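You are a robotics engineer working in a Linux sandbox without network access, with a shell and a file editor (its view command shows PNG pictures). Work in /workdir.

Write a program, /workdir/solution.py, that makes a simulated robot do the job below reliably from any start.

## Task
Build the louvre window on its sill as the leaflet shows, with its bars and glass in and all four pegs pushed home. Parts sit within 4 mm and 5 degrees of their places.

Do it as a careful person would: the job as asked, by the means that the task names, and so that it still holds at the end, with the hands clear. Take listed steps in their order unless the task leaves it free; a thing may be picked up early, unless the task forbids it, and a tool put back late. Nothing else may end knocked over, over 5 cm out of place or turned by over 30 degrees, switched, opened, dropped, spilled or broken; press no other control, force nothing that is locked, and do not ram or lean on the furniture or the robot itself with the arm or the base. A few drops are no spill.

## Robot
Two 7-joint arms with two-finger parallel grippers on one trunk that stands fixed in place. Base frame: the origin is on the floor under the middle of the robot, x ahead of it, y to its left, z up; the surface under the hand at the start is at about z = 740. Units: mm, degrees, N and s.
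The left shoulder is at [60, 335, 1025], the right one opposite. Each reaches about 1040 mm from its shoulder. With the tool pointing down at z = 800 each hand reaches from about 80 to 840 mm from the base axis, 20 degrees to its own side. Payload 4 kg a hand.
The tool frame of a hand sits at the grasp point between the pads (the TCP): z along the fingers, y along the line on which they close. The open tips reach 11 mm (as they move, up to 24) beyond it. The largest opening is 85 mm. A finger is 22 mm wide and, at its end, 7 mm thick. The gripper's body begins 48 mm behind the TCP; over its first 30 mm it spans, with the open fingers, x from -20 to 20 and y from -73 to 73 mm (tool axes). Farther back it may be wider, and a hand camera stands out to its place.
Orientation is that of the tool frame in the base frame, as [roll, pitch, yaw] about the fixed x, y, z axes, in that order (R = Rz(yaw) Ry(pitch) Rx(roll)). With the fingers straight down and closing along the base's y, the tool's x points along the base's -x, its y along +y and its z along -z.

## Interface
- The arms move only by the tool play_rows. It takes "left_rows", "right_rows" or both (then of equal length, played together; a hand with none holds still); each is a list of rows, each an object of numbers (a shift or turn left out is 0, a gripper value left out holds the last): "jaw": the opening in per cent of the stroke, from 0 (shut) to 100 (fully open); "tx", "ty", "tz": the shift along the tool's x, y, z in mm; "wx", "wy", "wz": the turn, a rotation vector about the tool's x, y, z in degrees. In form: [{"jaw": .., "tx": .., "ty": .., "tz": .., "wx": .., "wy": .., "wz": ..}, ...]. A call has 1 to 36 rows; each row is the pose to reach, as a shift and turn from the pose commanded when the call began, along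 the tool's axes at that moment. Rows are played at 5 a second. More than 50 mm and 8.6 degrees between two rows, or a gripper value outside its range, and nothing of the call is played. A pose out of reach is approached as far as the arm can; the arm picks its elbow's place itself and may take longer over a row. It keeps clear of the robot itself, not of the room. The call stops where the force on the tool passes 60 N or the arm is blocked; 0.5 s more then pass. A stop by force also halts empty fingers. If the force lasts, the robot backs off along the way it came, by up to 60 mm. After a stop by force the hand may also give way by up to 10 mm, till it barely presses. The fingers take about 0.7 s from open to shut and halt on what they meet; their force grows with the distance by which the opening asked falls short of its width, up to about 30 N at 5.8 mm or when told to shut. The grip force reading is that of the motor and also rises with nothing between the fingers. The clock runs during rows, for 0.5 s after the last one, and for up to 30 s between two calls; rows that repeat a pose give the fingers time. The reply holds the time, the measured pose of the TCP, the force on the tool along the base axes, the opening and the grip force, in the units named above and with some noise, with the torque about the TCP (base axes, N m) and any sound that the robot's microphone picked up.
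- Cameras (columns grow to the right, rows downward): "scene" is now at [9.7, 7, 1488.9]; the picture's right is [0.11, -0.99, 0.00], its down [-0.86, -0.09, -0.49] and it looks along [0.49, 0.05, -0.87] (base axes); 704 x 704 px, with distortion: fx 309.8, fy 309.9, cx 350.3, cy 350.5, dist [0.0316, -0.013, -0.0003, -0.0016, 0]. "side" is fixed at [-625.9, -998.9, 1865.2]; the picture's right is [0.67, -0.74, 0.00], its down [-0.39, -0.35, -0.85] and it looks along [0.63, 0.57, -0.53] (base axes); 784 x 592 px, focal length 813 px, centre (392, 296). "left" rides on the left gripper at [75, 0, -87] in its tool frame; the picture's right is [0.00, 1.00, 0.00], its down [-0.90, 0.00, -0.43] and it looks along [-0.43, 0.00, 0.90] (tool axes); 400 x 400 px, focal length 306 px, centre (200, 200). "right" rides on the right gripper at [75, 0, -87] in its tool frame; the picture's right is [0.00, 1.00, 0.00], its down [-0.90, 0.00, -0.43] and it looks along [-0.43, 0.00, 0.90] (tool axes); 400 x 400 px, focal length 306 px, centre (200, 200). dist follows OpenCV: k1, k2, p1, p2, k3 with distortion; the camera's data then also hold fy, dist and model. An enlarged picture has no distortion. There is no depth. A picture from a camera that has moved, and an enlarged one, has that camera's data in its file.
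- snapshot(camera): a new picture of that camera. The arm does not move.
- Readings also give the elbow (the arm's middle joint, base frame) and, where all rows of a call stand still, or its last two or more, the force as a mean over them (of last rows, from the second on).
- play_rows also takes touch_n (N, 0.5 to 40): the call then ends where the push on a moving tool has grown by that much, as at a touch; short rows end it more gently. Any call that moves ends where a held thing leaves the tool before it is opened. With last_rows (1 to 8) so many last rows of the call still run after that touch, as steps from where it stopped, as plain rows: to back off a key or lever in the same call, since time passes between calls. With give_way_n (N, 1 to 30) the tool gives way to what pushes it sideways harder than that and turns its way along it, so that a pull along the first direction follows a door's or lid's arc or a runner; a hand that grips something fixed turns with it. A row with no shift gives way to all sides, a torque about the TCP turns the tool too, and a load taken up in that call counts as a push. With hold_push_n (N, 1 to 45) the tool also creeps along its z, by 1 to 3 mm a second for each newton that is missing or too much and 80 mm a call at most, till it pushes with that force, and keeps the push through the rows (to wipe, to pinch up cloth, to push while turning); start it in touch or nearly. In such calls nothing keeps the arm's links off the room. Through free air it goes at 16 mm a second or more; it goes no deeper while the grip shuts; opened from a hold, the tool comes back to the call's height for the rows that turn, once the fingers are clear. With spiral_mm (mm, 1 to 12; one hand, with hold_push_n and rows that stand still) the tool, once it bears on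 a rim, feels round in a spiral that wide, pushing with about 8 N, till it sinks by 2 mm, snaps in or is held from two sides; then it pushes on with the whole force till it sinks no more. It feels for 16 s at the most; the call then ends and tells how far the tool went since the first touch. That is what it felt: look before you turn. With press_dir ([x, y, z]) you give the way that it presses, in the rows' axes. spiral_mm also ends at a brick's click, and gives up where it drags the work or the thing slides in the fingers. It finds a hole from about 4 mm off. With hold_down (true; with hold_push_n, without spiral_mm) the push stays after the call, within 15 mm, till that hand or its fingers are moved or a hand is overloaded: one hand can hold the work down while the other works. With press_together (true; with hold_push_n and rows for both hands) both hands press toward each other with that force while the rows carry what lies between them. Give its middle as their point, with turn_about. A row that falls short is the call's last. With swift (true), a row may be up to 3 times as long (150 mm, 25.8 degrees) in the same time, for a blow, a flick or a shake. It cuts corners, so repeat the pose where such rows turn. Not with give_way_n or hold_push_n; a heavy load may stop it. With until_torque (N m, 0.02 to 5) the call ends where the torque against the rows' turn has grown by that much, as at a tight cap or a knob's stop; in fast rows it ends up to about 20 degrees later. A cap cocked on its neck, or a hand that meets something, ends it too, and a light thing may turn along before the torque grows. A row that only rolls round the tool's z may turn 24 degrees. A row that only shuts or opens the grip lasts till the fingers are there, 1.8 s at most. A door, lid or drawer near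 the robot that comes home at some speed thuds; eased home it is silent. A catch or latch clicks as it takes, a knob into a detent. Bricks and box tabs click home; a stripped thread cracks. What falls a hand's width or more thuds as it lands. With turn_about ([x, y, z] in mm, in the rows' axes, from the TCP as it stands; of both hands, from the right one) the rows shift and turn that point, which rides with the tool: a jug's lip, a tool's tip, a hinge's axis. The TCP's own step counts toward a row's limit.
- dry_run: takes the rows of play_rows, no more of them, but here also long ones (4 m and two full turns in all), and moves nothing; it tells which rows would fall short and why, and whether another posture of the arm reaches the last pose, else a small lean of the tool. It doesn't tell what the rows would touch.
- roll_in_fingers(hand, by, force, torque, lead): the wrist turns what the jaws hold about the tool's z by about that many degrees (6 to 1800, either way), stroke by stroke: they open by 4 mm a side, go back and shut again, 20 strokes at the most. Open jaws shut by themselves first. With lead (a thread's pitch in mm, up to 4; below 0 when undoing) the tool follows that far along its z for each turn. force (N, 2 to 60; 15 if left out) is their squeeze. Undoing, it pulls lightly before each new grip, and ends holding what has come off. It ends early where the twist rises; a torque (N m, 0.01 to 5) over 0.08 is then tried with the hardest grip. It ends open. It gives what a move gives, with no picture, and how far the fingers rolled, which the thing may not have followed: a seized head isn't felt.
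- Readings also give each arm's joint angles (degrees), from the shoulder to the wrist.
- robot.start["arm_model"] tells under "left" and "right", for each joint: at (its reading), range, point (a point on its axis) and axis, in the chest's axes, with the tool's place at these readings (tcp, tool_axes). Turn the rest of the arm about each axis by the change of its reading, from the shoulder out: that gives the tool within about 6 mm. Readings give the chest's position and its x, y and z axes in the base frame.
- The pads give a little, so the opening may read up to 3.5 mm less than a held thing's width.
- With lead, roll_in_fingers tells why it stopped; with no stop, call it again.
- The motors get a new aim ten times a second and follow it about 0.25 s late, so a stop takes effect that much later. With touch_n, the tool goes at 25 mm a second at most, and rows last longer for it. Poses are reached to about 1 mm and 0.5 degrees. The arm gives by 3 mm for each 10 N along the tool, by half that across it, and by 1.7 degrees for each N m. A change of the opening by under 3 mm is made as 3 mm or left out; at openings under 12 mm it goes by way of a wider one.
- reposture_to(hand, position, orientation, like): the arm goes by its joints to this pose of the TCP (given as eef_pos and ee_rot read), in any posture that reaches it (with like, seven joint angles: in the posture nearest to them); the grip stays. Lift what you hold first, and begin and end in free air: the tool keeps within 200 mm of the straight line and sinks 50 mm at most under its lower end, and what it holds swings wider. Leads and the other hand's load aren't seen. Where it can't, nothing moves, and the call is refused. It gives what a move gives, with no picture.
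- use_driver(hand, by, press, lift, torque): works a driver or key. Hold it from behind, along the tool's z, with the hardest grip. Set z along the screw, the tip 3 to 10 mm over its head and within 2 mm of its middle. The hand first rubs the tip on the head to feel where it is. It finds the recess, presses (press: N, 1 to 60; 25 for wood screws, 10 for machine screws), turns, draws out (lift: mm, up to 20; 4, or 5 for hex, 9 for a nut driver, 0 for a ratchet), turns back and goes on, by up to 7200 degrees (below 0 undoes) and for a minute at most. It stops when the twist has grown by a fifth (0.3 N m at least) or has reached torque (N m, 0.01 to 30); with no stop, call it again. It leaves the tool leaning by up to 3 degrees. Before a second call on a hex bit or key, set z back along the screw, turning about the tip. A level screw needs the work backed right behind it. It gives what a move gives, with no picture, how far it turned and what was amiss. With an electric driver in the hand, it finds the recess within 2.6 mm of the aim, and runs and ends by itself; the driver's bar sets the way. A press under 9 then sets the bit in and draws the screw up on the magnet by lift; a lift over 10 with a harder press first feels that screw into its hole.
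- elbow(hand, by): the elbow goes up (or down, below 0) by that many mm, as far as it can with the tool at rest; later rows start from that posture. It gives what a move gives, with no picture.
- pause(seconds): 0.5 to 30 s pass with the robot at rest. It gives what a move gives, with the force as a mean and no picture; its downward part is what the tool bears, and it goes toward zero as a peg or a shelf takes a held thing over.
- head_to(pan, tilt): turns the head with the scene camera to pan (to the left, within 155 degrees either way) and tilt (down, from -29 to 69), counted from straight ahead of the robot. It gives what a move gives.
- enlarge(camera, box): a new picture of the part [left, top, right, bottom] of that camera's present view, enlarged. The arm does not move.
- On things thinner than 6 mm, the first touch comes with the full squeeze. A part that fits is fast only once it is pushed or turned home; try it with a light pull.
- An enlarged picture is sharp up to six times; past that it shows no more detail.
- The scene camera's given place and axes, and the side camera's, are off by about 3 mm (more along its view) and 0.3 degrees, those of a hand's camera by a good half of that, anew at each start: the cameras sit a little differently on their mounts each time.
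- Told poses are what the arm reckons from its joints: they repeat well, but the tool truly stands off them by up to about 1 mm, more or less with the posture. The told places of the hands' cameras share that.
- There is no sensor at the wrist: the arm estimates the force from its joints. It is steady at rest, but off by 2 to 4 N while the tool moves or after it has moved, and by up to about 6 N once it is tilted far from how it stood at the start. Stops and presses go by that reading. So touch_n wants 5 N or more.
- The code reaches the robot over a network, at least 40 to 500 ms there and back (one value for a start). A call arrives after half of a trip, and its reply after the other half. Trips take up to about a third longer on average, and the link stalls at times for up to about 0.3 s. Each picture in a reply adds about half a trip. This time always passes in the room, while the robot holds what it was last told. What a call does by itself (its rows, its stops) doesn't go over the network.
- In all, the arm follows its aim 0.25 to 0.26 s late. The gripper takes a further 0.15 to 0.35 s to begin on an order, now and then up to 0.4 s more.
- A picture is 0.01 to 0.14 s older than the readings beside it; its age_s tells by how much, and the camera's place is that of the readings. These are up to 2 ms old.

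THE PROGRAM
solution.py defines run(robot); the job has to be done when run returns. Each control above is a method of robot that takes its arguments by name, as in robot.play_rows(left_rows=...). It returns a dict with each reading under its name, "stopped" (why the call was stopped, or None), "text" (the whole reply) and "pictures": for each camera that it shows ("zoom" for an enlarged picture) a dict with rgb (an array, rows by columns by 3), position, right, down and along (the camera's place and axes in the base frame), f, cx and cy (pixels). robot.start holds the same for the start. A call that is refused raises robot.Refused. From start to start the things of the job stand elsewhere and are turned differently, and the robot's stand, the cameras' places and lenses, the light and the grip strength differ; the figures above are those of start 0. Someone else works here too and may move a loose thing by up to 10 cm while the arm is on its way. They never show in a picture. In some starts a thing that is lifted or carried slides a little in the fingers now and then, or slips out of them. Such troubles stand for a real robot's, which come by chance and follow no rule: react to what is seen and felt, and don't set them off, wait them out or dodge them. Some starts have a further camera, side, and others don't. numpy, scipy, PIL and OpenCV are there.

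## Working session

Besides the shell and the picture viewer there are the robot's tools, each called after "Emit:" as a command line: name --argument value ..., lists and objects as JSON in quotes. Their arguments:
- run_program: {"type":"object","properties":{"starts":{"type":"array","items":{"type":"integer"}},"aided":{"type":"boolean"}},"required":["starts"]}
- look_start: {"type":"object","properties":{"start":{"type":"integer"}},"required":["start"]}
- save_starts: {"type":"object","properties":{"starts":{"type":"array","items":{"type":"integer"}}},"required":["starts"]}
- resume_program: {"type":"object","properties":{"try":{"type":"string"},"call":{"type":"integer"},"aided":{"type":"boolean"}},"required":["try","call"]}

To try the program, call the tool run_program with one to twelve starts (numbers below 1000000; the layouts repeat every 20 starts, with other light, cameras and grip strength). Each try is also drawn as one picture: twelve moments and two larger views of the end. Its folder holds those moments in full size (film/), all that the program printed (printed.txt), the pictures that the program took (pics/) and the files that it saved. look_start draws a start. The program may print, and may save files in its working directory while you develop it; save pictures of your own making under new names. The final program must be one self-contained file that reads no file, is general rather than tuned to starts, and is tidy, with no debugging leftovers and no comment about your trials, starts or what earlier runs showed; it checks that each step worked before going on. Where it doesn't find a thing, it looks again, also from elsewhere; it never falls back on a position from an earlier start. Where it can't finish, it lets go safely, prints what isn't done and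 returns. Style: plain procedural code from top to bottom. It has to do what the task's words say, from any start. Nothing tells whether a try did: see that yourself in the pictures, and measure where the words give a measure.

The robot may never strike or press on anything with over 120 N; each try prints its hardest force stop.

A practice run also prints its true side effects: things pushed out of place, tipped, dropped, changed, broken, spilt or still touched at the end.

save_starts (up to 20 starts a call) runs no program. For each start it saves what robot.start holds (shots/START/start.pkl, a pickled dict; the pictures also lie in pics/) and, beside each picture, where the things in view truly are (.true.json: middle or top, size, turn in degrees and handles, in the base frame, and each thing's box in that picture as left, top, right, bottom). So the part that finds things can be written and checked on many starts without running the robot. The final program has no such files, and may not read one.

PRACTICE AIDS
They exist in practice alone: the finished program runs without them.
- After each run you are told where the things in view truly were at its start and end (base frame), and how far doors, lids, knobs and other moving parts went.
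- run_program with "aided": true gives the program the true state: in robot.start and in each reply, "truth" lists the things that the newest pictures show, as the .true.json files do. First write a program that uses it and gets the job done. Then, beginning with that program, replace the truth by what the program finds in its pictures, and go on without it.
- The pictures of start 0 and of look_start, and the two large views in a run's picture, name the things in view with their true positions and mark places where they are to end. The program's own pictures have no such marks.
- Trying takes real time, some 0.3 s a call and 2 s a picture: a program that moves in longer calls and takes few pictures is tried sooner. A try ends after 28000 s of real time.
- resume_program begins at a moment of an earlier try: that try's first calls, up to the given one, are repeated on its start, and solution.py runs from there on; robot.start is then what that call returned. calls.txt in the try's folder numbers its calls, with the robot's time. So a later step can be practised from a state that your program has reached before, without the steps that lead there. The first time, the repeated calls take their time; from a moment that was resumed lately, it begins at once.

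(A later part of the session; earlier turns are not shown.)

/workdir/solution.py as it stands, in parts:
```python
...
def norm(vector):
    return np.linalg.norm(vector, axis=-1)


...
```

Emit:
run_program --starts '[230,250,185,186,188,189,191,192,193,195,198,270]'

```text
start 230: the program ran to its end; ended at 1586 s after 805 calls; force stops 0; side effects: none; picture: runs/099_start230/film.png
truly, at the start (base frame, mm): window sill middle [595.0, 42.0, 760.0], turned -108.0 degrees; left jamb middle [402.0, 302.0, 885.0], turned -92.0 degrees; right jamb middle [522.0, 311.0, 885.0], turned -92.0 degrees; burglar bar middle [443.0, -225.0, 875.0], turned -90.0 degrees; burglar bar middle [486.0, -220.0, 875.0], turned -90.0 degrees; burglar bar middle [527.0, -225.0, 875.0], turned -90.0 degrees; burglar bar middle [570.0, -220.0, 875.0], turned -90.0 degrees; burglar bar middle [611.0, -225.0, 875.0], turned -90.0 degrees; glass blade middle [569.0, 457.0, 788.0], turned 1.0 degrees; glass blade middle [570.0, 421.0, 788.0], turned 1.0 degrees; glass blade middle [570.0, 385.0, 788.0], turned 1.0 degrees; head rail middle [403.0, 60.0, 756.0], turned -84.0 degrees; frame peg middle [452.0, -308.0, 763.0], turned -118.0 degrees; frame peg middle [438.0, -337.0, 763.0], turned -118.0 degrees; frame peg middle [423.0, -365.0, 763.0], turned -118.0 degrees; frame peg middle [408.0, -393.0, 763.0], turned -118.0 degrees
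truly, at the end (base frame, mm): window sill middle [597.0, 43.0, 760.0], turned -107.0 degrees; left jamb middle [603.0, 180.0, 885.0], turned -107.0 degrees; right jamb middle [526.0, -74.0, 885.0], turned -107.0 degrees; burglar bar middle [610.0, 131.0, 877.0], turned -108.0 degrees; burglar bar middle [597.0, 88.0, 877.0], turned -109.0 degrees; burglar bar middle [584.0, 47.0, 877.0], turned -107.0 degrees; burglar bar middle [571.0, 4.0, 877.0], turned -106.0 degrees; burglar bar middle [559.0, -38.0, 877.0], turned -107.0 degrees; glass blade middle [553.0, 55.0, 951.0], turned -107.0 degrees; glass blade middle [553.0, 55.0, 885.0], turned -107.0 degrees; glass blade middle [553.0, 55.0, 819.0], turned -107.0 degrees; head rail middle [566.0, 53.0, 1006.0], turned -107.0 degrees; frame peg middle [594.0, 189.0, 764.0], turned -106.0 degrees; frame peg middle [513.0, -77.0, 765.0], turned -107.0 degrees; frame peg middle [594.0, 190.0, 1005.0], turned 72.0 degrees; frame peg middle [515.0, -76.0, 1005.0], turned -121.0 degrees
The window is built.

start 250: the program ran to its end; ended at 1977 s after 979 calls; force stops 0; side effects: none; picture: runs/099_start250/film.png
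truly, at the start (base frame, mm): window sill middle [595.0, 43.0, 760.0], turned -108.0 degrees; left jamb middle [401.0, 302.0, 885.0], turned -92.0 degrees; right jamb middle [522.0, 311.0, 885.0], turned -92.0 degrees; burglar bar middle [443.0, -225.0, 875.0], turned -90.0 degrees; burglar bar middle [486.0, -220.0, 875.0], turned -90.0 degrees; burglar bar middle [527.0, -225.0, 875.0], turned -90.0 degrees; burglar bar middle [570.0, -220.0, 875.0], turned -90.0 degrees; burglar bar middle [611.0, -225.0, 875.0], turned -90.0 degrees; glass blade middle [569.0, 458.0, 788.0], turned 1.0 degrees; glass blade middle [570.0, 422.0, 788.0], turned 1.0 degrees; glass blade middle [570.0, 386.0, 788.0], turned 1.0 degrees; head rail middle [403.0, 60.0, 756.0], turned -84.0 degrees; frame peg middle [453.0, -308.0, 763.0], turned -118.0 degrees; frame peg middle [438.0, -336.0, 763.0], turned -118.0 degrees; frame peg middle [423.0, -365.0, 763.0], turned -118.0 degrees; frame peg middle [408.0, -393.0, 763.0], turned -118.0 degrees
truly, at the end (base frame, mm): window sill middle [598.0, 41.0, 760.0], turned -106.0 degrees; left jamb middle [604.0, 178.0, 885.0], turned -106.0 degrees; right jamb middle [529.0, -76.0, 885.0], turned -106.0 degrees; burglar bar middle [611.0, 129.0, 877.0], turned -109.0 degrees; burglar bar middle [598.0, 87.0, 877.0], turned -106.0 degrees; burglar bar middle [586.0, 45.0, 877.0], turned -106.0 degrees; burglar bar middle [573.0, 3.0, 877.0], turned -106.0 degrees; burglar bar middle [561.0, -40.0, 877.0], turned -108.0 degrees; glass blade middle [555.0, 54.0, 951.0], turned -106.0 degrees; glass blade middle [555.0, 54.0, 885.0], turned -106.0 degrees; glass blade middle [555.0, 53.0, 819.0], turned -106.0 degrees; head rail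 middle [568.0, 51.0, 1006.0], turned -106.0 degrees; frame peg middle [594.0, 187.0, 765.0], turned -98.0 degrees; frame peg middle [516.0, -79.0, 765.0], turned -107.0 degrees; frame peg middle [595.0, 189.0, 1006.0], turned 77.0 degrees; frame peg middle [517.0, -78.0, 1004.0], turned -104.0 degrees
The window is built.

start 185: the program ran to its end; ended at 1221 s after 703 calls; force stops 0; side effects: none; picture: runs/099_start185/film.png
truly, at the start (base frame, mm): window sill middle [527.0, 60.0, 760.0], turned -91.0 degrees; left jamb middle [446.0, 320.0, 885.0], turned -88.0 degrees; right jamb middle [566.0, 337.0, 885.0], turned -88.0 degrees; burglar bar middle [465.0, -203.0, 875.0], turned -97.0 degrees; burglar bar middle [508.0, -202.0, 875.0], turned -97.0 degrees; burglar bar middle [549.0, -212.0, 875.0], turned -97.0 degrees; burglar bar middle [592.0, -212.0, 875.0], turned -97.0 degrees; burglar bar middle [632.0, -222.0, 875.0], turned -97.0 degrees; glass blade middle [566.0, 496.0, 788.0], turned -5.0 degrees; glass blade middle [563.0, 460.0, 788.0], turned -5.0 degrees; glass blade middle [560.0, 424.0, 788.0], turned -5.0 degrees; head rail middle [373.0, 46.0, 756.0], turned -90.0 degrees; frame peg middle [644.0, -307.0, 763.0], turned -106.0 degrees; frame peg middle [636.0, -337.0, 763.0], turned -106.0 degrees; frame peg middle [627.0, -368.0, 763.0], turned -106.0 degrees; frame peg middle [618.0, -399.0, 763.0], turned -106.0 degrees
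truly, at the end (base frame, mm): window sill middle [529.0, 60.0, 760.0], turned -90.0 degrees; left jamb middle [495.0, 193.0, 885.0], turned -90.0 degrees; right jamb middle [494.0, -72.0, 885.0], turned -90.0 degrees; burglar bar middle [516.0, 148.0, 877.0], turned -90.0 degrees; burglar bar middle [515.0, 104.0, 877.0], turned -89.0 degrees; burglar bar middle [515.0, 60.0, 877.0], turned -90.0 degrees; burglar bar middle [515.0, 16.0, 877.0], turned -90.0 degrees; burglar bar middle [515.0, -28.0, 877.0], turned -90.0 degrees; glass blade middle [483.0, 60.0, 951.0], turned -90.0 degrees; glass blade middle [483.0, 59.0, 885.0], turned -90.0 degrees; glass blade middle [483.0, 60.0, 819.0], turned -90.0 degrees; head rail middle [496.0, 61.0, 1006.0], turned -90.0 degrees; frame peg middle [484.0, -78.0, 1004.0], turned -90.0 degrees; frame peg middle [484.0, 200.0, 1004.0], turned -92.0 degrees; frame peg middle [483.0, -78.0, 765.0], turned -90.0 degrees; frame peg middle [484.0, 200.0, 765.0], turned -91.0 degrees
The window is built.

start 186: the program ran to its end; ended at 1425 s after 738 calls; force stops 0; side effects: none; picture: runs/099_start186/film.png
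truly, at the start (base frame, mm): window sill middle [592.0, 39.0, 760.0], turned -92.0 degrees; left jamb middle [459.0, 322.0, 885.0], turned -93.0 degrees; right jamb middle [580.0, 328.0, 885.0], turned -93.0 degrees; burglar bar middle [455.0, -211.0, 875.0], turned -89.0 degrees; burglar bar middle [497.0, -204.0, 875.0], turned -89.0 degrees; burglar bar middle [539.0, -209.0, 875.0], turned -89.0 degrees; burglar bar middle [581.0, -202.0, 875.0], turned -89.0 degrees; burglar bar middle [622.0, -207.0, 875.0], turned -89.0 degrees; glass blade middle [518.0, 525.0, 788.0], turned 22.0 degrees; glass blade middle [531.0, 491.0, 788.0], turned 22.0 degrees; glass blade middle [544.0, 458.0, 788.0], turned 22.0 degrees; head rail middle [371.0, 36.0, 756.0], turned -91.0 degrees; frame peg middle [540.0, -300.0, 763.0], turned -95.0 degrees; frame peg middle [537.0, -332.0, 763.0], turned -95.0 degrees; frame peg middle [534.0, -364.0, 763.0], turned -95.0 degrees; frame peg middle [531.0, -396.0, 763.0], turned -95.0 degrees
truly, at the end (base frame, mm): window sill middle [595.0, 40.0, 760.0], turned -91.0 degrees; left jamb middle [564.0, 173.0, 885.0], turned -91.0 degrees; right jamb middle [559.0, -92.0, 885.0], turned -91.0 degrees; burglar bar middle [584.0, 128.0, 877.0], turned -91.0 degrees; burglar bar middle [583.0, 84.0, 877.0], turned -91.0 degrees; burglar bar middle [582.0, 40.0, 877.0], turned -91.0 degrees; burglar bar middle [581.0, -4.0, 877.0], turned -91.0 degrees; burglar bar middle [580.0, -48.0, 877.0], turned -90.0 degrees; glass blade middle [550.0, 40.0, 951.0], turned -91.0 degrees; glass blade middle [550.0, 40.0, 885.0], turned -91.0 degrees; glass blade middle [550.0, 41.0, 819.0], turned -91.0 degrees; head rail middle [562.0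, 41.0, 1006.0], turned -91.0 degrees; frame peg middle [548.0, -97.0, 1004.0], turned -92.0 degrees; frame peg middle [552.0, 181.0, 1005.0], turned -92.0 degrees; frame peg middle [547.0, -97.0, 765.0], turned -91.0 degrees; frame peg middle [553.0, 180.0, 765.0], turned -92.0 degrees
Trouble: the bar slipped out of the fingers.
Trouble: the jamb slipped out of the fingers.
The window is built.

start 188: the program ran to its end; ended at 1307 s after 771 calls; force stops 0; side effects: none; picture: runs/099_start188/film.png
truly, at the start (base frame, mm): window sill middle [574.0, 56.0, 760.0], turned -80.0 degrees; left jamb middle [534.0, 307.0, 885.0], turned -90.0 degrees; right jamb middle [654.0, 320.0, 885.0], turned -90.0 degrees; burglar bar middle [446.0, -201.0, 875.0], turned -96.0 degrees; burglar bar middle [489.0, -201.0, 875.0], turned -96.0 degrees; burglar bar middle [530.0, -210.0, 875.0], turned -96.0 degrees; burglar bar middle [573.0, -210.0, 875.0], turned -96.0 degrees; burglar bar middle [613.0, -220.0, 875.0], turned -96.0 degrees; glass blade middle [530.0, 483.0, 788.0], turned 8.0 degrees; glass blade middle [535.0, 447.0, 788.0], turned 8.0 degrees; glass blade middle [540.0, 412.0, 788.0], turned 8.0 degrees; head rail middle [388.0, 100.0, 756.0], turned -97.0 degrees; frame peg middle [628.0, -304.0, 763.0], turned -110.0 degrees; frame peg middle [617.0, -334.0, 763.0], turned -110.0 degrees; frame peg middle [606.0, -364.0, 763.0], turned -110.0 degrees; frame peg middle [595.0, -394.0, 763.0], turned -110.0 degrees
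truly, at the end (base frame, mm): window sill middle [576.0, 57.0, 760.0], turned -81.0 degrees; left jamb middle [521.0, 183.0, 885.0], turned -80.0 degrees; right jamb middle [564.0, -79.0, 885.0], turned -80.0 degrees; burglar bar middle [548.0, 142.0, 877.0], turned -81.0 degrees; burglar bar middle [556.0, 99.0, 877.0], turned -82.0 degrees; burglar bar middle [563.0, 55.0, 877.0], turned -83.0 degrees; burglar bar middle [570.0, 12.0, 877.0], turned -82.0 degrees; burglar bar middle [577.0, -32.0, 877.0], turned -80.0 degrees; glass blade middle [531.0, 49.0, 951.0], turned -81.0 degrees; glass blade middle [531.0, 50.0, 885.0], turned -81.0 degrees; glass blade middle [531.0, 51.0, 819.0], turned -81.0 degrees; head rail middle [544.0, 53.0, 1006.0], turned -80.0 degrees; frame peg middle [555.0, -86.0, 1004.0], turned -80.0 degrees; frame peg middle [509.0, 188.0, 1004.0], turned -81.0 degrees; frame peg middle [554.0, -87.0, 765.0], turned -81.0 degrees; frame peg middle [509.0, 187.0, 765.0], turned -81.0 degrees
The window is built.

start 189: the program ran to its end; ended at 1123 s after 670 calls; force stops 0; side effects: none; picture: runs/099_start189/film.png
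truly, at the start (base frame, mm): window sill middle [564.0, 63.0, 760.0], turned -89.0 degrees; left jamb middle [393.0, 304.0, 885.0], turned -87.0 degrees; right jamb middle [512.0, 324.0, 885.0], turned -87.0 degrees; burglar bar middle [413.0, -215.0, 875.0], turned -87.0 degrees; burglar bar middle [455.0, -207.0, 875.0], turned -87.0 degrees; burglar bar middle [497.0, -210.0, 875.0], turned -87.0 degrees; burglar bar middle [539.0, -202.0, 875.0], turned -87.0 degrees; burglar bar middle [580.0, -205.0, 875.0], turned -87.0 degrees; glass blade middle [518.0, 473.0, 788.0], turned 4.0 degrees; glass blade middle [521.0, 437.0, 788.0], turned 4.0 degrees; glass blade middle [523.0, 401.0, 788.0], turned 4.0 degrees; head rail middle [409.0, 57.0, 756.0], turned -102.0 degrees; frame peg middle [614.0, -327.0, 763.0], turned -68.0 degrees; frame peg middle [626.0, -357.0, 763.0], turned -68.0 degrees; frame peg middle [638.0, -386.0, 763.0], turned -68.0 degrees; frame peg middle [650.0, -416.0, 763.0], turned -68.0 degrees
truly, at the end (base frame, mm): window sill middle [568.0, 63.0, 760.0], turned -87.0 degrees; left jamb middle [529.0, 194.0, 885.0], turned -87.0 degrees; right jamb middle [541.0, -70.0, 885.0], turned -87.0 degrees; burglar bar middle [551.0, 150.0, 877.0], turned -87.0 degrees; burglar bar middle [553.0, 107.0, 877.0], turned -86.0 degrees; burglar bar middle [555.0, 63.0, 877.0], turned -88.0 degrees; burglar bar middle [557.0, 18.0, 877.0], turned -89.0 degrees; burglar bar middle [559.0, -25.0, 877.0], turned -87.0 degrees; glass blade middle [523.0, 62.0, 951.0], turned -87.0 degrees; glass blade middle [523.0, 61.0, 885.0], turned -87.0 degrees; glass blade middle [523.0, 60.0, 819.0], turned -87.0 degrees; head rail middle [536.0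, 63.0, 1006.0], turned -87.0 degrees; frame peg middle [531.0, -76.0, 1004.0], turned -89.0 degrees; frame peg middle [518.0, 201.0, 1005.0], turned -89.0 degrees; frame peg middle [529.0, -77.0, 765.0], turned -89.0 degrees; frame peg middle [517.0, 200.0, 765.0], turned -88.0 degrees
The window is built.

start 191: the program ran to its end; ended at 1098 s after 655 calls; force stops 0; side effects: none; picture: runs/099_start191/film.png
truly, at the start (base frame, mm): window sill middle [598.0, 46.0, 760.0], turned -95.0 degrees; left jamb middle [476.0, 288.0, 885.0], turned -86.0 degrees; right jamb middle [595.0, 309.0, 885.0], turned -86.0 degrees; burglar bar middle [415.0, -208.0, 875.0], turned -94.0 degrees; burglar bar middle [458.0, -206.0, 875.0], turned -94.0 degrees; burglar bar middle [499.0, -214.0, 875.0], turned -94.0 degrees; burglar bar middle [542.0, -211.0, 875.0], turned -94.0 degrees; burglar bar middle [582.0, -219.0, 875.0], turned -94.0 degrees; glass blade middle [554.0, 516.0, 788.0], turned 1.0 degrees; glass blade middle [554.0, 480.0, 788.0], turned 1.0 degrees; glass blade middle [555.0, 444.0, 788.0], turned 1.0 degrees; head rail middle [391.0, 46.0, 756.0], turned -98.0 degrees; frame peg middle [518.0, -297.0, 763.0], turned -112.0 degrees; frame peg middle [506.0, -327.0, 763.0], turned -112.0 degrees; frame peg middle [493.0, -356.0, 763.0], turned -112.0 degrees; frame peg middle [481.0, -386.0, 763.0], turned -112.0 degrees
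truly, at the end (base frame, mm): window sill middle [600.0, 47.0, 760.0], turned -94.0 degrees; left jamb middle [577.0, 181.0, 885.0], turned -94.0 degrees; right jamb middle [557.0, -83.0, 885.0], turned -94.0 degrees; burglar bar middle [594.0, 135.0, 877.0], turned -94.0 degrees; burglar bar middle [591.0, 91.0, 877.0], turned -92.0 degrees; burglar bar middle [587.0, 47.0, 877.0], turned -94.0 degrees; burglar bar middle [584.0, 4.0, 877.0], turned -94.0 degrees; burglar bar middle [580.0, -41.0, 877.0], turned -93.0 degrees; glass blade middle [555.0, 49.0, 951.0], turned -94.0 degrees; glass blade middle [555.0, 50.0, 885.0], turned -94.0 degrees; glass blade middle [555.0, 50.0, 819.0], turned -94.0 degrees; head rail middle [568.0, 50.0, 1006.0], turned -94.0 degrees; frame peg middle [545.0, -88.0, 1005.0], turned -96.0 degrees; frame peg middle [565.0, 190.0, 1004.0], turned -95.0 degrees; frame peg middle [545.0, -89.0, 766.0], turned -94.0 degrees; frame peg middle [566.0, 188.0, 765.0], turned -94.0 degrees
The window is built.

start 192: the program ran to its end; ended at 1174 s after 679 calls; force stops 0; side effects: none; picture: runs/099_start192/film.png
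truly, at the start (base frame, mm): window sill middle [541.0, 48.0, 760.0], turned -90.0 degrees; left jamb middle [442.0, 290.0, 885.0], turned -93.0 degrees; right jamb middle [562.0, 298.0, 885.0], turned -93.0 degrees; burglar bar middle [414.0, -208.0, 875.0], turned -96.0 degrees; burglar bar middle [457.0, -207.0, 875.0], turned -96.0 degrees; burglar bar middle [497.0, -216.0, 875.0], turned -96.0 degrees; burglar bar middle [540.0, -215.0, 875.0], turned -96.0 degrees; burglar bar middle [581.0, -224.0, 875.0], turned -96.0 degrees; glass blade middle [528.0, 522.0, 788.0], turned -21.0 degrees; glass blade middle [515.0, 488.0, 788.0], turned -21.0 degrees; glass blade middle [503.0, 455.0, 788.0], turned -21.0 degrees; head rail middle [381.0, 44.0, 756.0], turned -88.0 degrees; frame peg middle [629.0, -301.0, 763.0], turned -113.0 degrees; frame peg middle [617.0, -330.0, 763.0], turned -113.0 degrees; frame peg middle [604.0, -360.0, 763.0], turned -113.0 degrees; frame peg middle [592.0, -389.0, 763.0], turned -113.0 degrees
truly, at the end (base frame, mm): window sill middle [544.0, 49.0, 760.0], turned -89.0 degrees; left jamb middle [508.0, 181.0, 885.0], turned -89.0 degrees; right jamb middle [512.0, -84.0, 885.0], turned -89.0 degrees; burglar bar middle [530.0, 137.0, 877.0], turned -89.0 degrees; burglar bar middle [530.0, 93.0, 877.0], turned -89.0 degrees; burglar bar middle [531.0, 49.0, 877.0], turned -89.0 degrees; burglar bar middle [531.0, 5.0, 877.0], turned -91.0 degrees; burglar bar middle [532.0, -39.0, 877.0], turned -92.0 degrees; glass blade middle [498.0, 47.0, 951.0], turned -89.0 degrees; glass blade middle [498.0, 48.0, 885.0], turned -89.0 degrees; glass blade middle [498.0, 47.0, 819.0], turned -89.0 degrees; head rail middle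 [511.0, 49.0, 1006.0], turned -89.0 degrees; frame peg middle [501.0, -90.0, 1005.0], turned -90.0 degrees; frame peg middle [496.0, 188.0, 1005.0], turned -91.0 degrees; frame peg middle [500.0, -90.0, 765.0], turned -89.0 degrees; frame peg middle [497.0, 187.0, 765.0], turned -91.0 degrees
The window is built.

start 193: the program ran to its end; ended at 1116 s after 667 calls; force stops 0; side effects: none; picture: runs/099_start193/film.png
truly, at the start (base frame, mm): window sill middle [594.0, 41.0, 760.0], turned -91.0 degrees; left jamb middle [491.0, 295.0, 885.0], turned -90.0 degrees; right jamb middle [611.0, 307.0, 885.0], turned -90.0 degrees; burglar bar middle [436.0, -212.0, 875.0], turned -90.0 degrees; burglar bar middle [479.0, -207.0, 875.0], turned -90.0 degrees; burglar bar middle [520.0, -212.0, 875.0], turned -90.0 degrees; burglar bar middle [563.0, -207.0, 875.0], turned -90.0 degrees; burglar bar middle [604.0, -212.0, 875.0], turned -90.0 degrees; glass blade middle [489.0, 482.0, 788.0], turned -20.0 degrees; glass blade middle [477.0, 448.0, 788.0], turned -20.0 degrees; glass blade middle [465.0, 414.0, 788.0], turned -20.0 degrees; head rail middle [383.0, 66.0, 756.0], turned -82.0 degrees; frame peg middle [494.0, -329.0, 763.0], turned -79.0 degrees; frame peg middle [500.0, -361.0, 763.0], turned -79.0 degrees; frame peg middle [506.0, -392.0, 763.0], turned -79.0 degrees; frame peg middle [513.0, -423.0, 763.0], turned -79.0 degrees
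truly, at the end (base frame, mm): window sill middle [596.0, 42.0, 760.0], turned -90.0 degrees; left jamb middle [563.0, 175.0, 885.0], turned -90.0 degrees; right jamb middle [561.0, -90.0, 885.0], turned -90.0 degrees; burglar bar middle [584.0, 131.0, 877.0], turned -90.0 degrees; burglar bar middle [583.0, 87.0, 877.0], turned -89.0 degrees; burglar bar middle [583.0, 42.0, 877.0], turned -91.0 degrees; burglar bar middle [582.0, -2.0, 877.0], turned -90.0 degrees; burglar bar middle [582.0, -46.0, 877.0], turned -90.0 degrees; glass blade middle [550.0, 42.0, 951.0], turned -90.0 degrees; glass blade middle [550.0, 43.0, 885.0], turned -90.0 degrees; glass blade middle [550.0, 43.0, 819.0], turned -90.0 degrees; head rail middle [563.0, 44.0, 1006.0], turned -90.0 degrees; frame peg middle [551.0, -95.0, 1005.0], turned -92.0 degrees; frame peg middle [552.0, 183.0, 1005.0], turned -91.0 degrees; frame peg middle [550.0, -96.0, 765.0], turned -91.0 degrees; frame peg middle [552.0, 182.0, 765.0], turned -91.0 degrees
The window is built.

start 195: the program ran to its end; ended at 1366 s after 688 calls; force stops 0; side effects: none; picture: runs/099_start195/film.png
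truly, at the start (base frame, mm): window sill middle [559.0, 60.0, 760.0], turned -98.0 degrees; left jamb middle [445.0, 321.0, 885.0], turned -96.0 degrees; right jamb middle [566.0, 321.0, 885.0], turned -96.0 degrees; burglar bar middle [396.0, -219.0, 875.0], turned -91.0 degrees; burglar bar middle [439.0, -214.0, 875.0], turned -91.0 degrees; burglar bar middle [480.0, -219.0, 875.0], turned -91.0 degrees; burglar bar middle [523.0, -215.0, 875.0], turned -91.0 degrees; burglar bar middle [564.0, -220.0, 875.0], turned -91.0 degrees; glass blade middle [571.0, 499.0, 788.0], turned -3.0 degrees; glass blade middle [569.0, 463.0, 788.0], turned -3.0 degrees; glass blade middle [567.0, 427.0, 788.0], turned -3.0 degrees; head rail middle [396.0, 74.0, 756.0], turned -82.0 degrees; frame peg middle [620.0, -301.0, 763.0], turned -95.0 degrees; frame peg middle [617.0, -333.0, 763.0], turned -95.0 degrees; frame peg middle [614.0, -365.0, 763.0], turned -95.0 degrees; frame peg middle [611.0, -397.0, 763.0], turned -95.0 degrees
truly, at the end (base frame, mm): window sill middle [561.0, 60.0, 760.0], turned -98.0 degrees; left jamb middle [546.0, 196.0, 885.0], turned -97.0 degrees; right jamb middle [510.0, -66.0, 885.0], turned -97.0 degrees; burglar bar middle [560.0, 149.0, 877.0], turned -97.0 degrees; burglar bar middle [554.0, 105.0, 877.0], turned -97.0 degrees; burglar bar middle [548.0, 62.0, 877.0], turned -98.0 degrees; burglar bar middle [542.0, 18.0, 877.0], turned -97.0 degrees; burglar bar middle [536.0, -25.0, 877.0], turned -97.0 degrees; glass blade middle [516.0, 66.0, 951.0], turned -98.0 degrees; glass blade middle [516.0, 67.0, 885.0], turned -98.0 degrees; glass blade middle [516.0, 66.0, 819.0], turned -98.0 degrees; head rail middle [529.0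, 66.0, 1006.0], turned -98.0 degrees; frame peg middle [498.0, -70.0, 1005.0], turned -99.0 degrees; frame peg middle [535.0, 205.0, 1004.0], turned -99.0 degrees; frame peg middle [497.0, -71.0, 765.0], turned -98.0 degrees; frame peg middle [535.0, 204.0, 765.0], turned -98.0 degrees
The window is built.

start 198: the program ran to its end; ended at 1366 s after 648 calls; force stops 0; side effects: none; picture: runs/099_start198/film.png
truly, at the start (base frame, mm): window sill middle [545.0, 67.0, 760.0], turned -91.0 degrees; left jamb middle [457.0, 321.0, 885.0], turned -88.0 degrees; right jamb middle [577.0, 338.0, 885.0], turned -88.0 degrees; burglar bar middle [504.0, -224.0, 875.0], turned -81.0 degrees; burglar bar middle [545.0, -212.0, 875.0], turned -81.0 degrees; burglar bar middle [587.0, -211.0, 875.0], turned -81.0 degrees; burglar bar middle [628.0, -199.0, 875.0], turned -81.0 degrees; burglar bar middle [669.0, -198.0, 875.0], turned -81.0 degrees; glass blade middle [528.0, 497.0, 788.0], turned -10.0 degrees; glass blade middle [521.0, 461.0, 788.0], turned -10.0 degrees; glass blade middle [515.0, 426.0, 788.0], turned -10.0 degrees; head rail middle [412.0, 39.0, 756.0], turned -93.0 degrees; frame peg middle [564.0, -327.0, 763.0], turned -108.0 degrees; frame peg middle [554.0, -358.0, 763.0], turned -108.0 degrees; frame peg middle [544.0, -388.0, 763.0], turned -108.0 degrees; frame peg middle [534.0, -419.0, 763.0], turned -108.0 degrees
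truly, at the end (base frame, mm): window sill middle [547.0, 67.0, 760.0], turned -91.0 degrees; left jamb middle [514.0, 200.0, 885.0], turned -90.0 degrees; right jamb middle [512.0, -65.0, 885.0], turned -90.0 degrees; burglar bar middle [534.0, 156.0, 877.0], turned -90.0 degrees; burglar bar middle [534.0, 112.0, 877.0], turned -90.0 degrees; burglar bar middle [533.0, 68.0, 877.0], turned -90.0 degrees; burglar bar middle [533.0, 24.0, 877.0], turned -91.0 degrees; burglar bar middle [533.0, -20.0, 877.0], turned -91.0 degrees; glass blade middle [501.0, 70.0, 951.0], turned -91.0 degrees; glass blade middle [501.0, 68.0, 885.0], turned -91.0 degrees; glass blade middle [501.0, 68.0, 819.0], turned -91.0 degrees; head rail middle [514.0, 68.0, 1006.0], turned -90.0 degrees; frame peg middle [501.0, -70.0, 1004.0], turned -92.0 degrees; frame peg middle [503.0, 208.0, 1005.0], turned -91.0 degrees; frame peg middle [500.0, -70.0, 765.0], turned -90.0 degrees; frame peg middle [503.0, 207.0, 765.0], turned -91.0 degrees
The window is built.

start 270: the program ran to its end; ended at 1430 s after 871 calls; force stops 0; side effects: none; picture: runs/099_start270/film.png
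truly, at the start (base frame, mm): window sill middle [595.0, 43.0, 760.0], turned -108.0 degrees; left jamb middle [401.0, 302.0, 885.0], turned -92.0 degrees; right jamb middle [522.0, 311.0, 885.0], turned -92.0 degrees; burglar bar middle [443.0, -225.0, 875.0], turned -90.0 degrees; burglar bar middle [486.0, -220.0, 875.0], turned -90.0 degrees; burglar bar middle [527.0, -225.0, 875.0], turned -90.0 degrees; burglar bar middle [570.0, -220.0, 875.0], turned -90.0 degrees; burglar bar middle [611.0, -225.0, 875.0], turned -90.0 degrees; glass blade middle [569.0, 458.0, 788.0], turned 1.0 degrees; glass blade middle [570.0, 422.0, 788.0], turned 1.0 degrees; glass blade middle [570.0, 386.0, 788.0], turned 1.0 degrees; head rail middle [403.0, 60.0, 756.0], turned -84.0 degrees; frame peg middle [453.0, -308.0, 763.0], turned -118.0 degrees; frame peg middle [438.0, -336.0, 763.0], turned -118.0 degrees; frame peg middle [423.0, -365.0, 763.0], turned -118.0 degrees; frame peg middle [408.0, -393.0, 763.0], turned -118.0 degrees
truly, at the end (base frame, mm): window sill middle [597.0, 43.0, 760.0], turned -107.0 degrees; left jamb middle [603.0, 180.0, 885.0], turned -106.0 degrees; right jamb middle [527.0, -74.0, 885.0], turned -107.0 degrees; burglar bar middle [609.0, 131.0, 877.0], turned -106.0 degrees; burglar bar middle [597.0, 89.0, 877.0], turned -106.0 degrees; burglar bar middle [584.0, 47.0, 877.0], turned -106.0 degrees; burglar bar middle [571.0, 5.0, 877.0], turned -106.0 degrees; burglar bar middle [559.0, -37.0, 877.0], turned -107.0 degrees; glass blade middle [553.0, 57.0, 951.0], turned -107.0 degrees; glass blade middle [553.0, 56.0, 885.0], turned -107.0 degrees; glass blade middle [553.0, 57.0, 819.0], turned -107.0 degrees; head rail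 middle [566.0, 53.0, 1006.0], turned -106.0 degrees; frame peg middle [593.0, 189.0, 765.0], turned -37.0 degrees; frame peg middle [514.0, -77.0, 765.0], turned -107.0 degrees; frame peg middle [593.0, 190.0, 1005.0], turned 79.0 degrees; frame peg middle [515.0, -76.0, 1005.0], turned -102.0 degrees
The window is built.
```

```bash
cd /workdir && mkdir -p bak14 && cp solution.py bak14/final.py && cp dev/[1-9]0_*.py bak14/ && cmp solution.py runs/099_start270/solution.py && echo same && cat > /tmp/chk.py <<'E'
import numpy as np
D={230:(597,43,-107,[(603,180),(526,-74)],[(610,131),(597,88),(584,47),(571,4),(559,-38)],[(553,55)]*3,(566,53),[(594,189),(513,-77),(594,190),(515,-76)]),
250:(598,41,-106,[(604,178),(529,-76)],[(611,129),(598,87),(586,45),(573,3),(561,-40)],[(555,54),(555,54),(555,53)],(568,51),[(594,187),(516,-79),(595,189),(517,-78)]),
185:(529,60,-90,[(495,193),(494,-72)],[(516,148),(515,104),(515,60),(515,16),(515,-28)],[(483,60),(483,59),(483,60)],(496,61),[(484,200),(483,-78),(484,200),(484,-78)]),
186:(595,40,-91,[(564,173),(559,-92)],[(584,128),(583,84),(582,40),(581,-4),(580,-48)],[(550,40),(550,40),(550,41)],(562,41),[(553,180),(547,-97),(552,181),(548,-97)]),
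188:(576,57,-81,[(521,183),(564,-79)],[(548,142),(556,99),(563,55),(570,12),(577,-32)],[(531,49),(531,50),(531,51)],(544,53),[(509,187),(554,-87),(509,188),(555,-86)]),
189:(568,63,-87,[(529,194),(541,-70)],[(551,150),(553,107),(555,63),(557,18),(559,-25)],[(523,62),(523,61),(523,60)],(536,63),[(517,200),(529,-77),(518,201),(531,-76)]),
191:(600,47,-94,[(577,181),(557,-83)],[(594,135),(591,91),(587,47),(584,4),(580,-41)],[(555,49),(555,50),(555,50)],(568,50),[(566,188),(545,-89),(565,190),(545,-88)]),
192:(544,49,-89,[(508,181),(512,-84)],[(530,137),(530,93),(531,49),(531,5),(532,-39)],[(498,47),(498,48),(498,47)],(511,49),[(497,187),(500,-90),(496,188),(501,-90)]),
193:(596,42,-90,[(563,175),(561,-90)],[(584,131),(583,87),(583,42),(582,-2),(582,-46)],[(550,42),(550,43),(550,43)],(563,44),[(552,182),(550,-96),(552,183),(551,-95)]),
195:(561,60,-98,[(546,196),(510,-66)],[(560,149),(554,105),(548,62),(542,18),(536,-25)],[(516,66),(516,67),(516,66)],(529,66),[(535,204),(497,-71),(535,205),(498,-70)]),
198:(547,67,-91,[(514,200),(512,-65)],[(534,156),(534,112),(533,68),(533,24),(533,-20)],[(501,70),(501,68),(501,68)],(514,68),[(503,207),(500,-70),(503,208),(501,-70)]),
270:(597,43,-107,[(603,180),(527,-74)],[(609,131),(597,89),(584,47),(571,5),(559,-37)],[(553,57),(553,56),(553,57)],(566,53),[(593,189),(514,-77),(593,190),(515,-76)])}
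N=[[(-33,132.5),(-33,-132.5)],[(-13,44*k) for k in(2,1,0,-1,-2)],[(-45.2,0)]*3,[(-33,0)],[(-45,139),(-45,-139)]*2]
for s,(x,y,a,j,b,g,r,p) in D.items():
    t=np.radians(a+90); R=np.array([[np.cos(t),-np.sin(t)],[np.sin(t),np.cos(t)]])
    print(s,*['%s %.1f'%(n,np.linalg.norm((np.array(q)-(x,y))@R-m,axis=1).max()) for n,q,m in zip(('jamb','bar','glass','rail','peg'),(j,b,g,[r],p),N)])
E
python /tmp/chk.py; for s in 230 250 270; do ls runs/099_start$s/pics | grep png | tail -1; done
python - <<'E'
import cv2,glob,numpy as np
ims=[]
for s in (230,250,270):
    f=sorted(glob.glob('/workdir/runs/099_start%d/pics/*.png'%s))[-1]; ims.append(cv2.resize(cv2.imread(f),(660,660),interpolation=cv2.INTER_CUBIC))
cv2.imwrite('/tmp/a.png',np.hstack(ims))
E
grep -nE "note\(|draw\(|DBG|dev_|#D|#F|open\(|pickle|truth" solution.py | grep -v withdraw; python -m pyflakes solution.py
```

```text
same
230 jamb 1.3 bar 1.0 glass 1.4 rail 0.7 peg 1.8
250 jamb 1.5 bar 1.3 glass 0.7 rail 1.9 peg 2.8
185 jamb 2.1 bar 1.0 glass 1.3 rail 1.0 peg 1.4
186 jamb 0.7 bar 0.5 glass 0.8 rail 0.4 peg 1.3
188 jamb 1.7 bar 1.4 glass 1.1 rail 1.3 peg 2.2
189 jamb 1.4 bar 0.8 glass 1.4 rail 2.0 peg 2.7
191 jamb 0.8 bar 1.4 glass 1.2 rail 1.2 peg 1.4
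192 jamb 1.3 bar 0.8 glass 1.5 rail 0.6 peg 1.6
193 jamb 2.1 bar 1.4 glass 1.3 rail 2.0 peg 2.2
195 jamb 0.8 bar 0.5 glass 0.7 rail 1.6 peg 1.7
198 jamb 2.3 bar 1.7 glass 2.4 rail 0.4 peg 1.9
270 jamb 1.3 bar 1.3 glass 1.1 rail 0.7 peg 1.8
867_zoom.png
999_zoom.png
931_zoom.png
python3.13: No module named pyflakes
```

View /tmp/a.png

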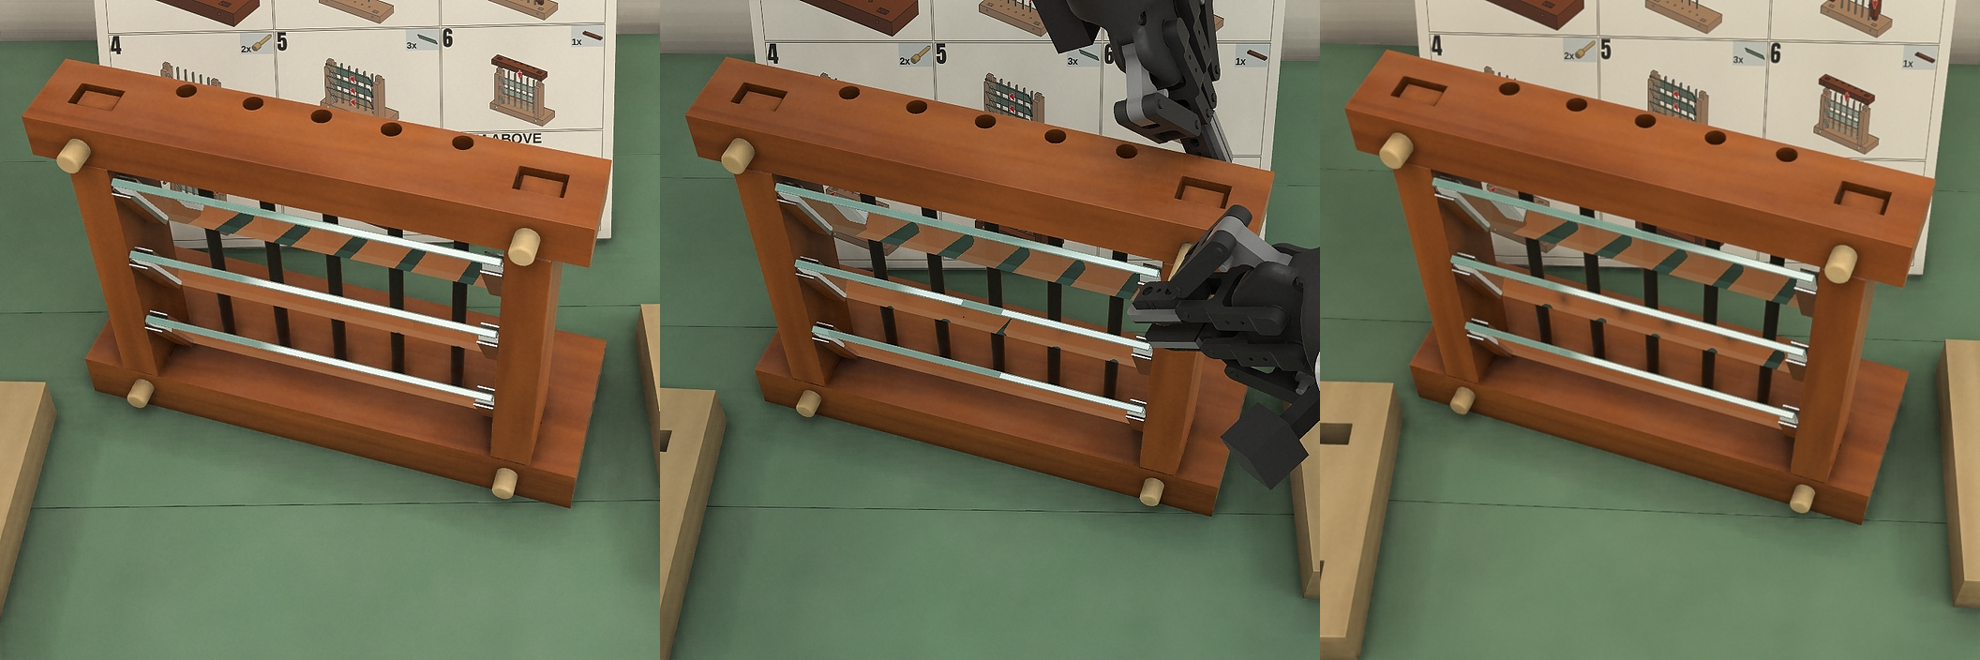

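```bash
cd /workdir && f=$(ls runs/099_start250/pics | grep png | sort -n | tail -1) && echo $f && cp runs/099_start250/pics/$f /tmp/a.png && cmp solution.py bak14/final.py && grep -nE "^import|^from" solution.py && grep -niE "#.*(start [0-9]|trial|run [0-9])" solution.py; tail -16 solution.py
```

```text
1047_zoom.png
8:import itertools
10:import cv2
11:import numpy as np
12:from scipy.spatial.transform import Rotation
            attempt(step, hand)
    attempt(park)


def run(robot):
    job.clear()
    job.update(robot=robot, last=dict(robot.start), parts=[], random=np.random.default_rng(0))
    try:
        set_up_cameras()
        survey()
        build()
    except (Trouble, Lost, robot.Refused) as trouble:
        print("Stopping, as %s." % trouble)
        stand_down()
    missing = [part["name"] for part in job["parts"] if part["name"] in IN_SEAT and not part["home"]]
    print("Not in place: %s." % ", ".join(missing) if missing else "The window is built.")
```

View /tmp/a.png

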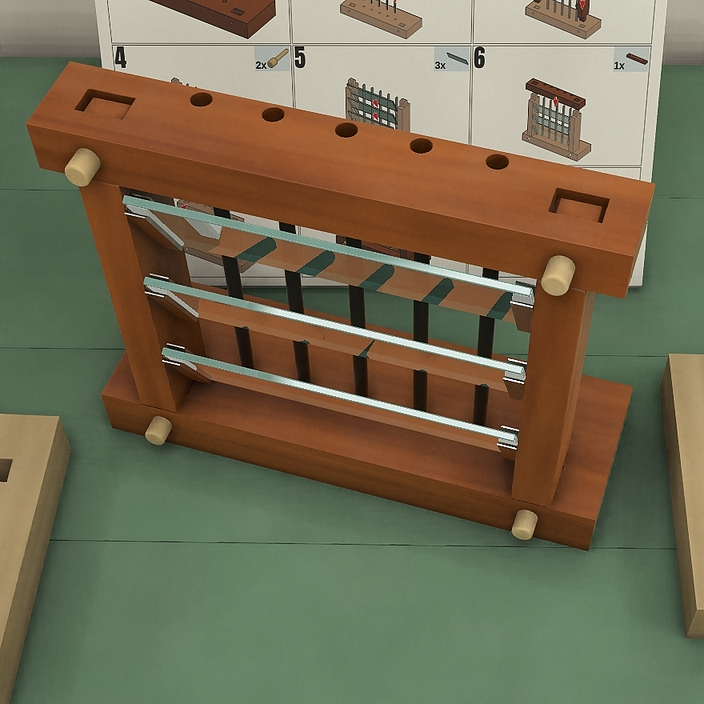

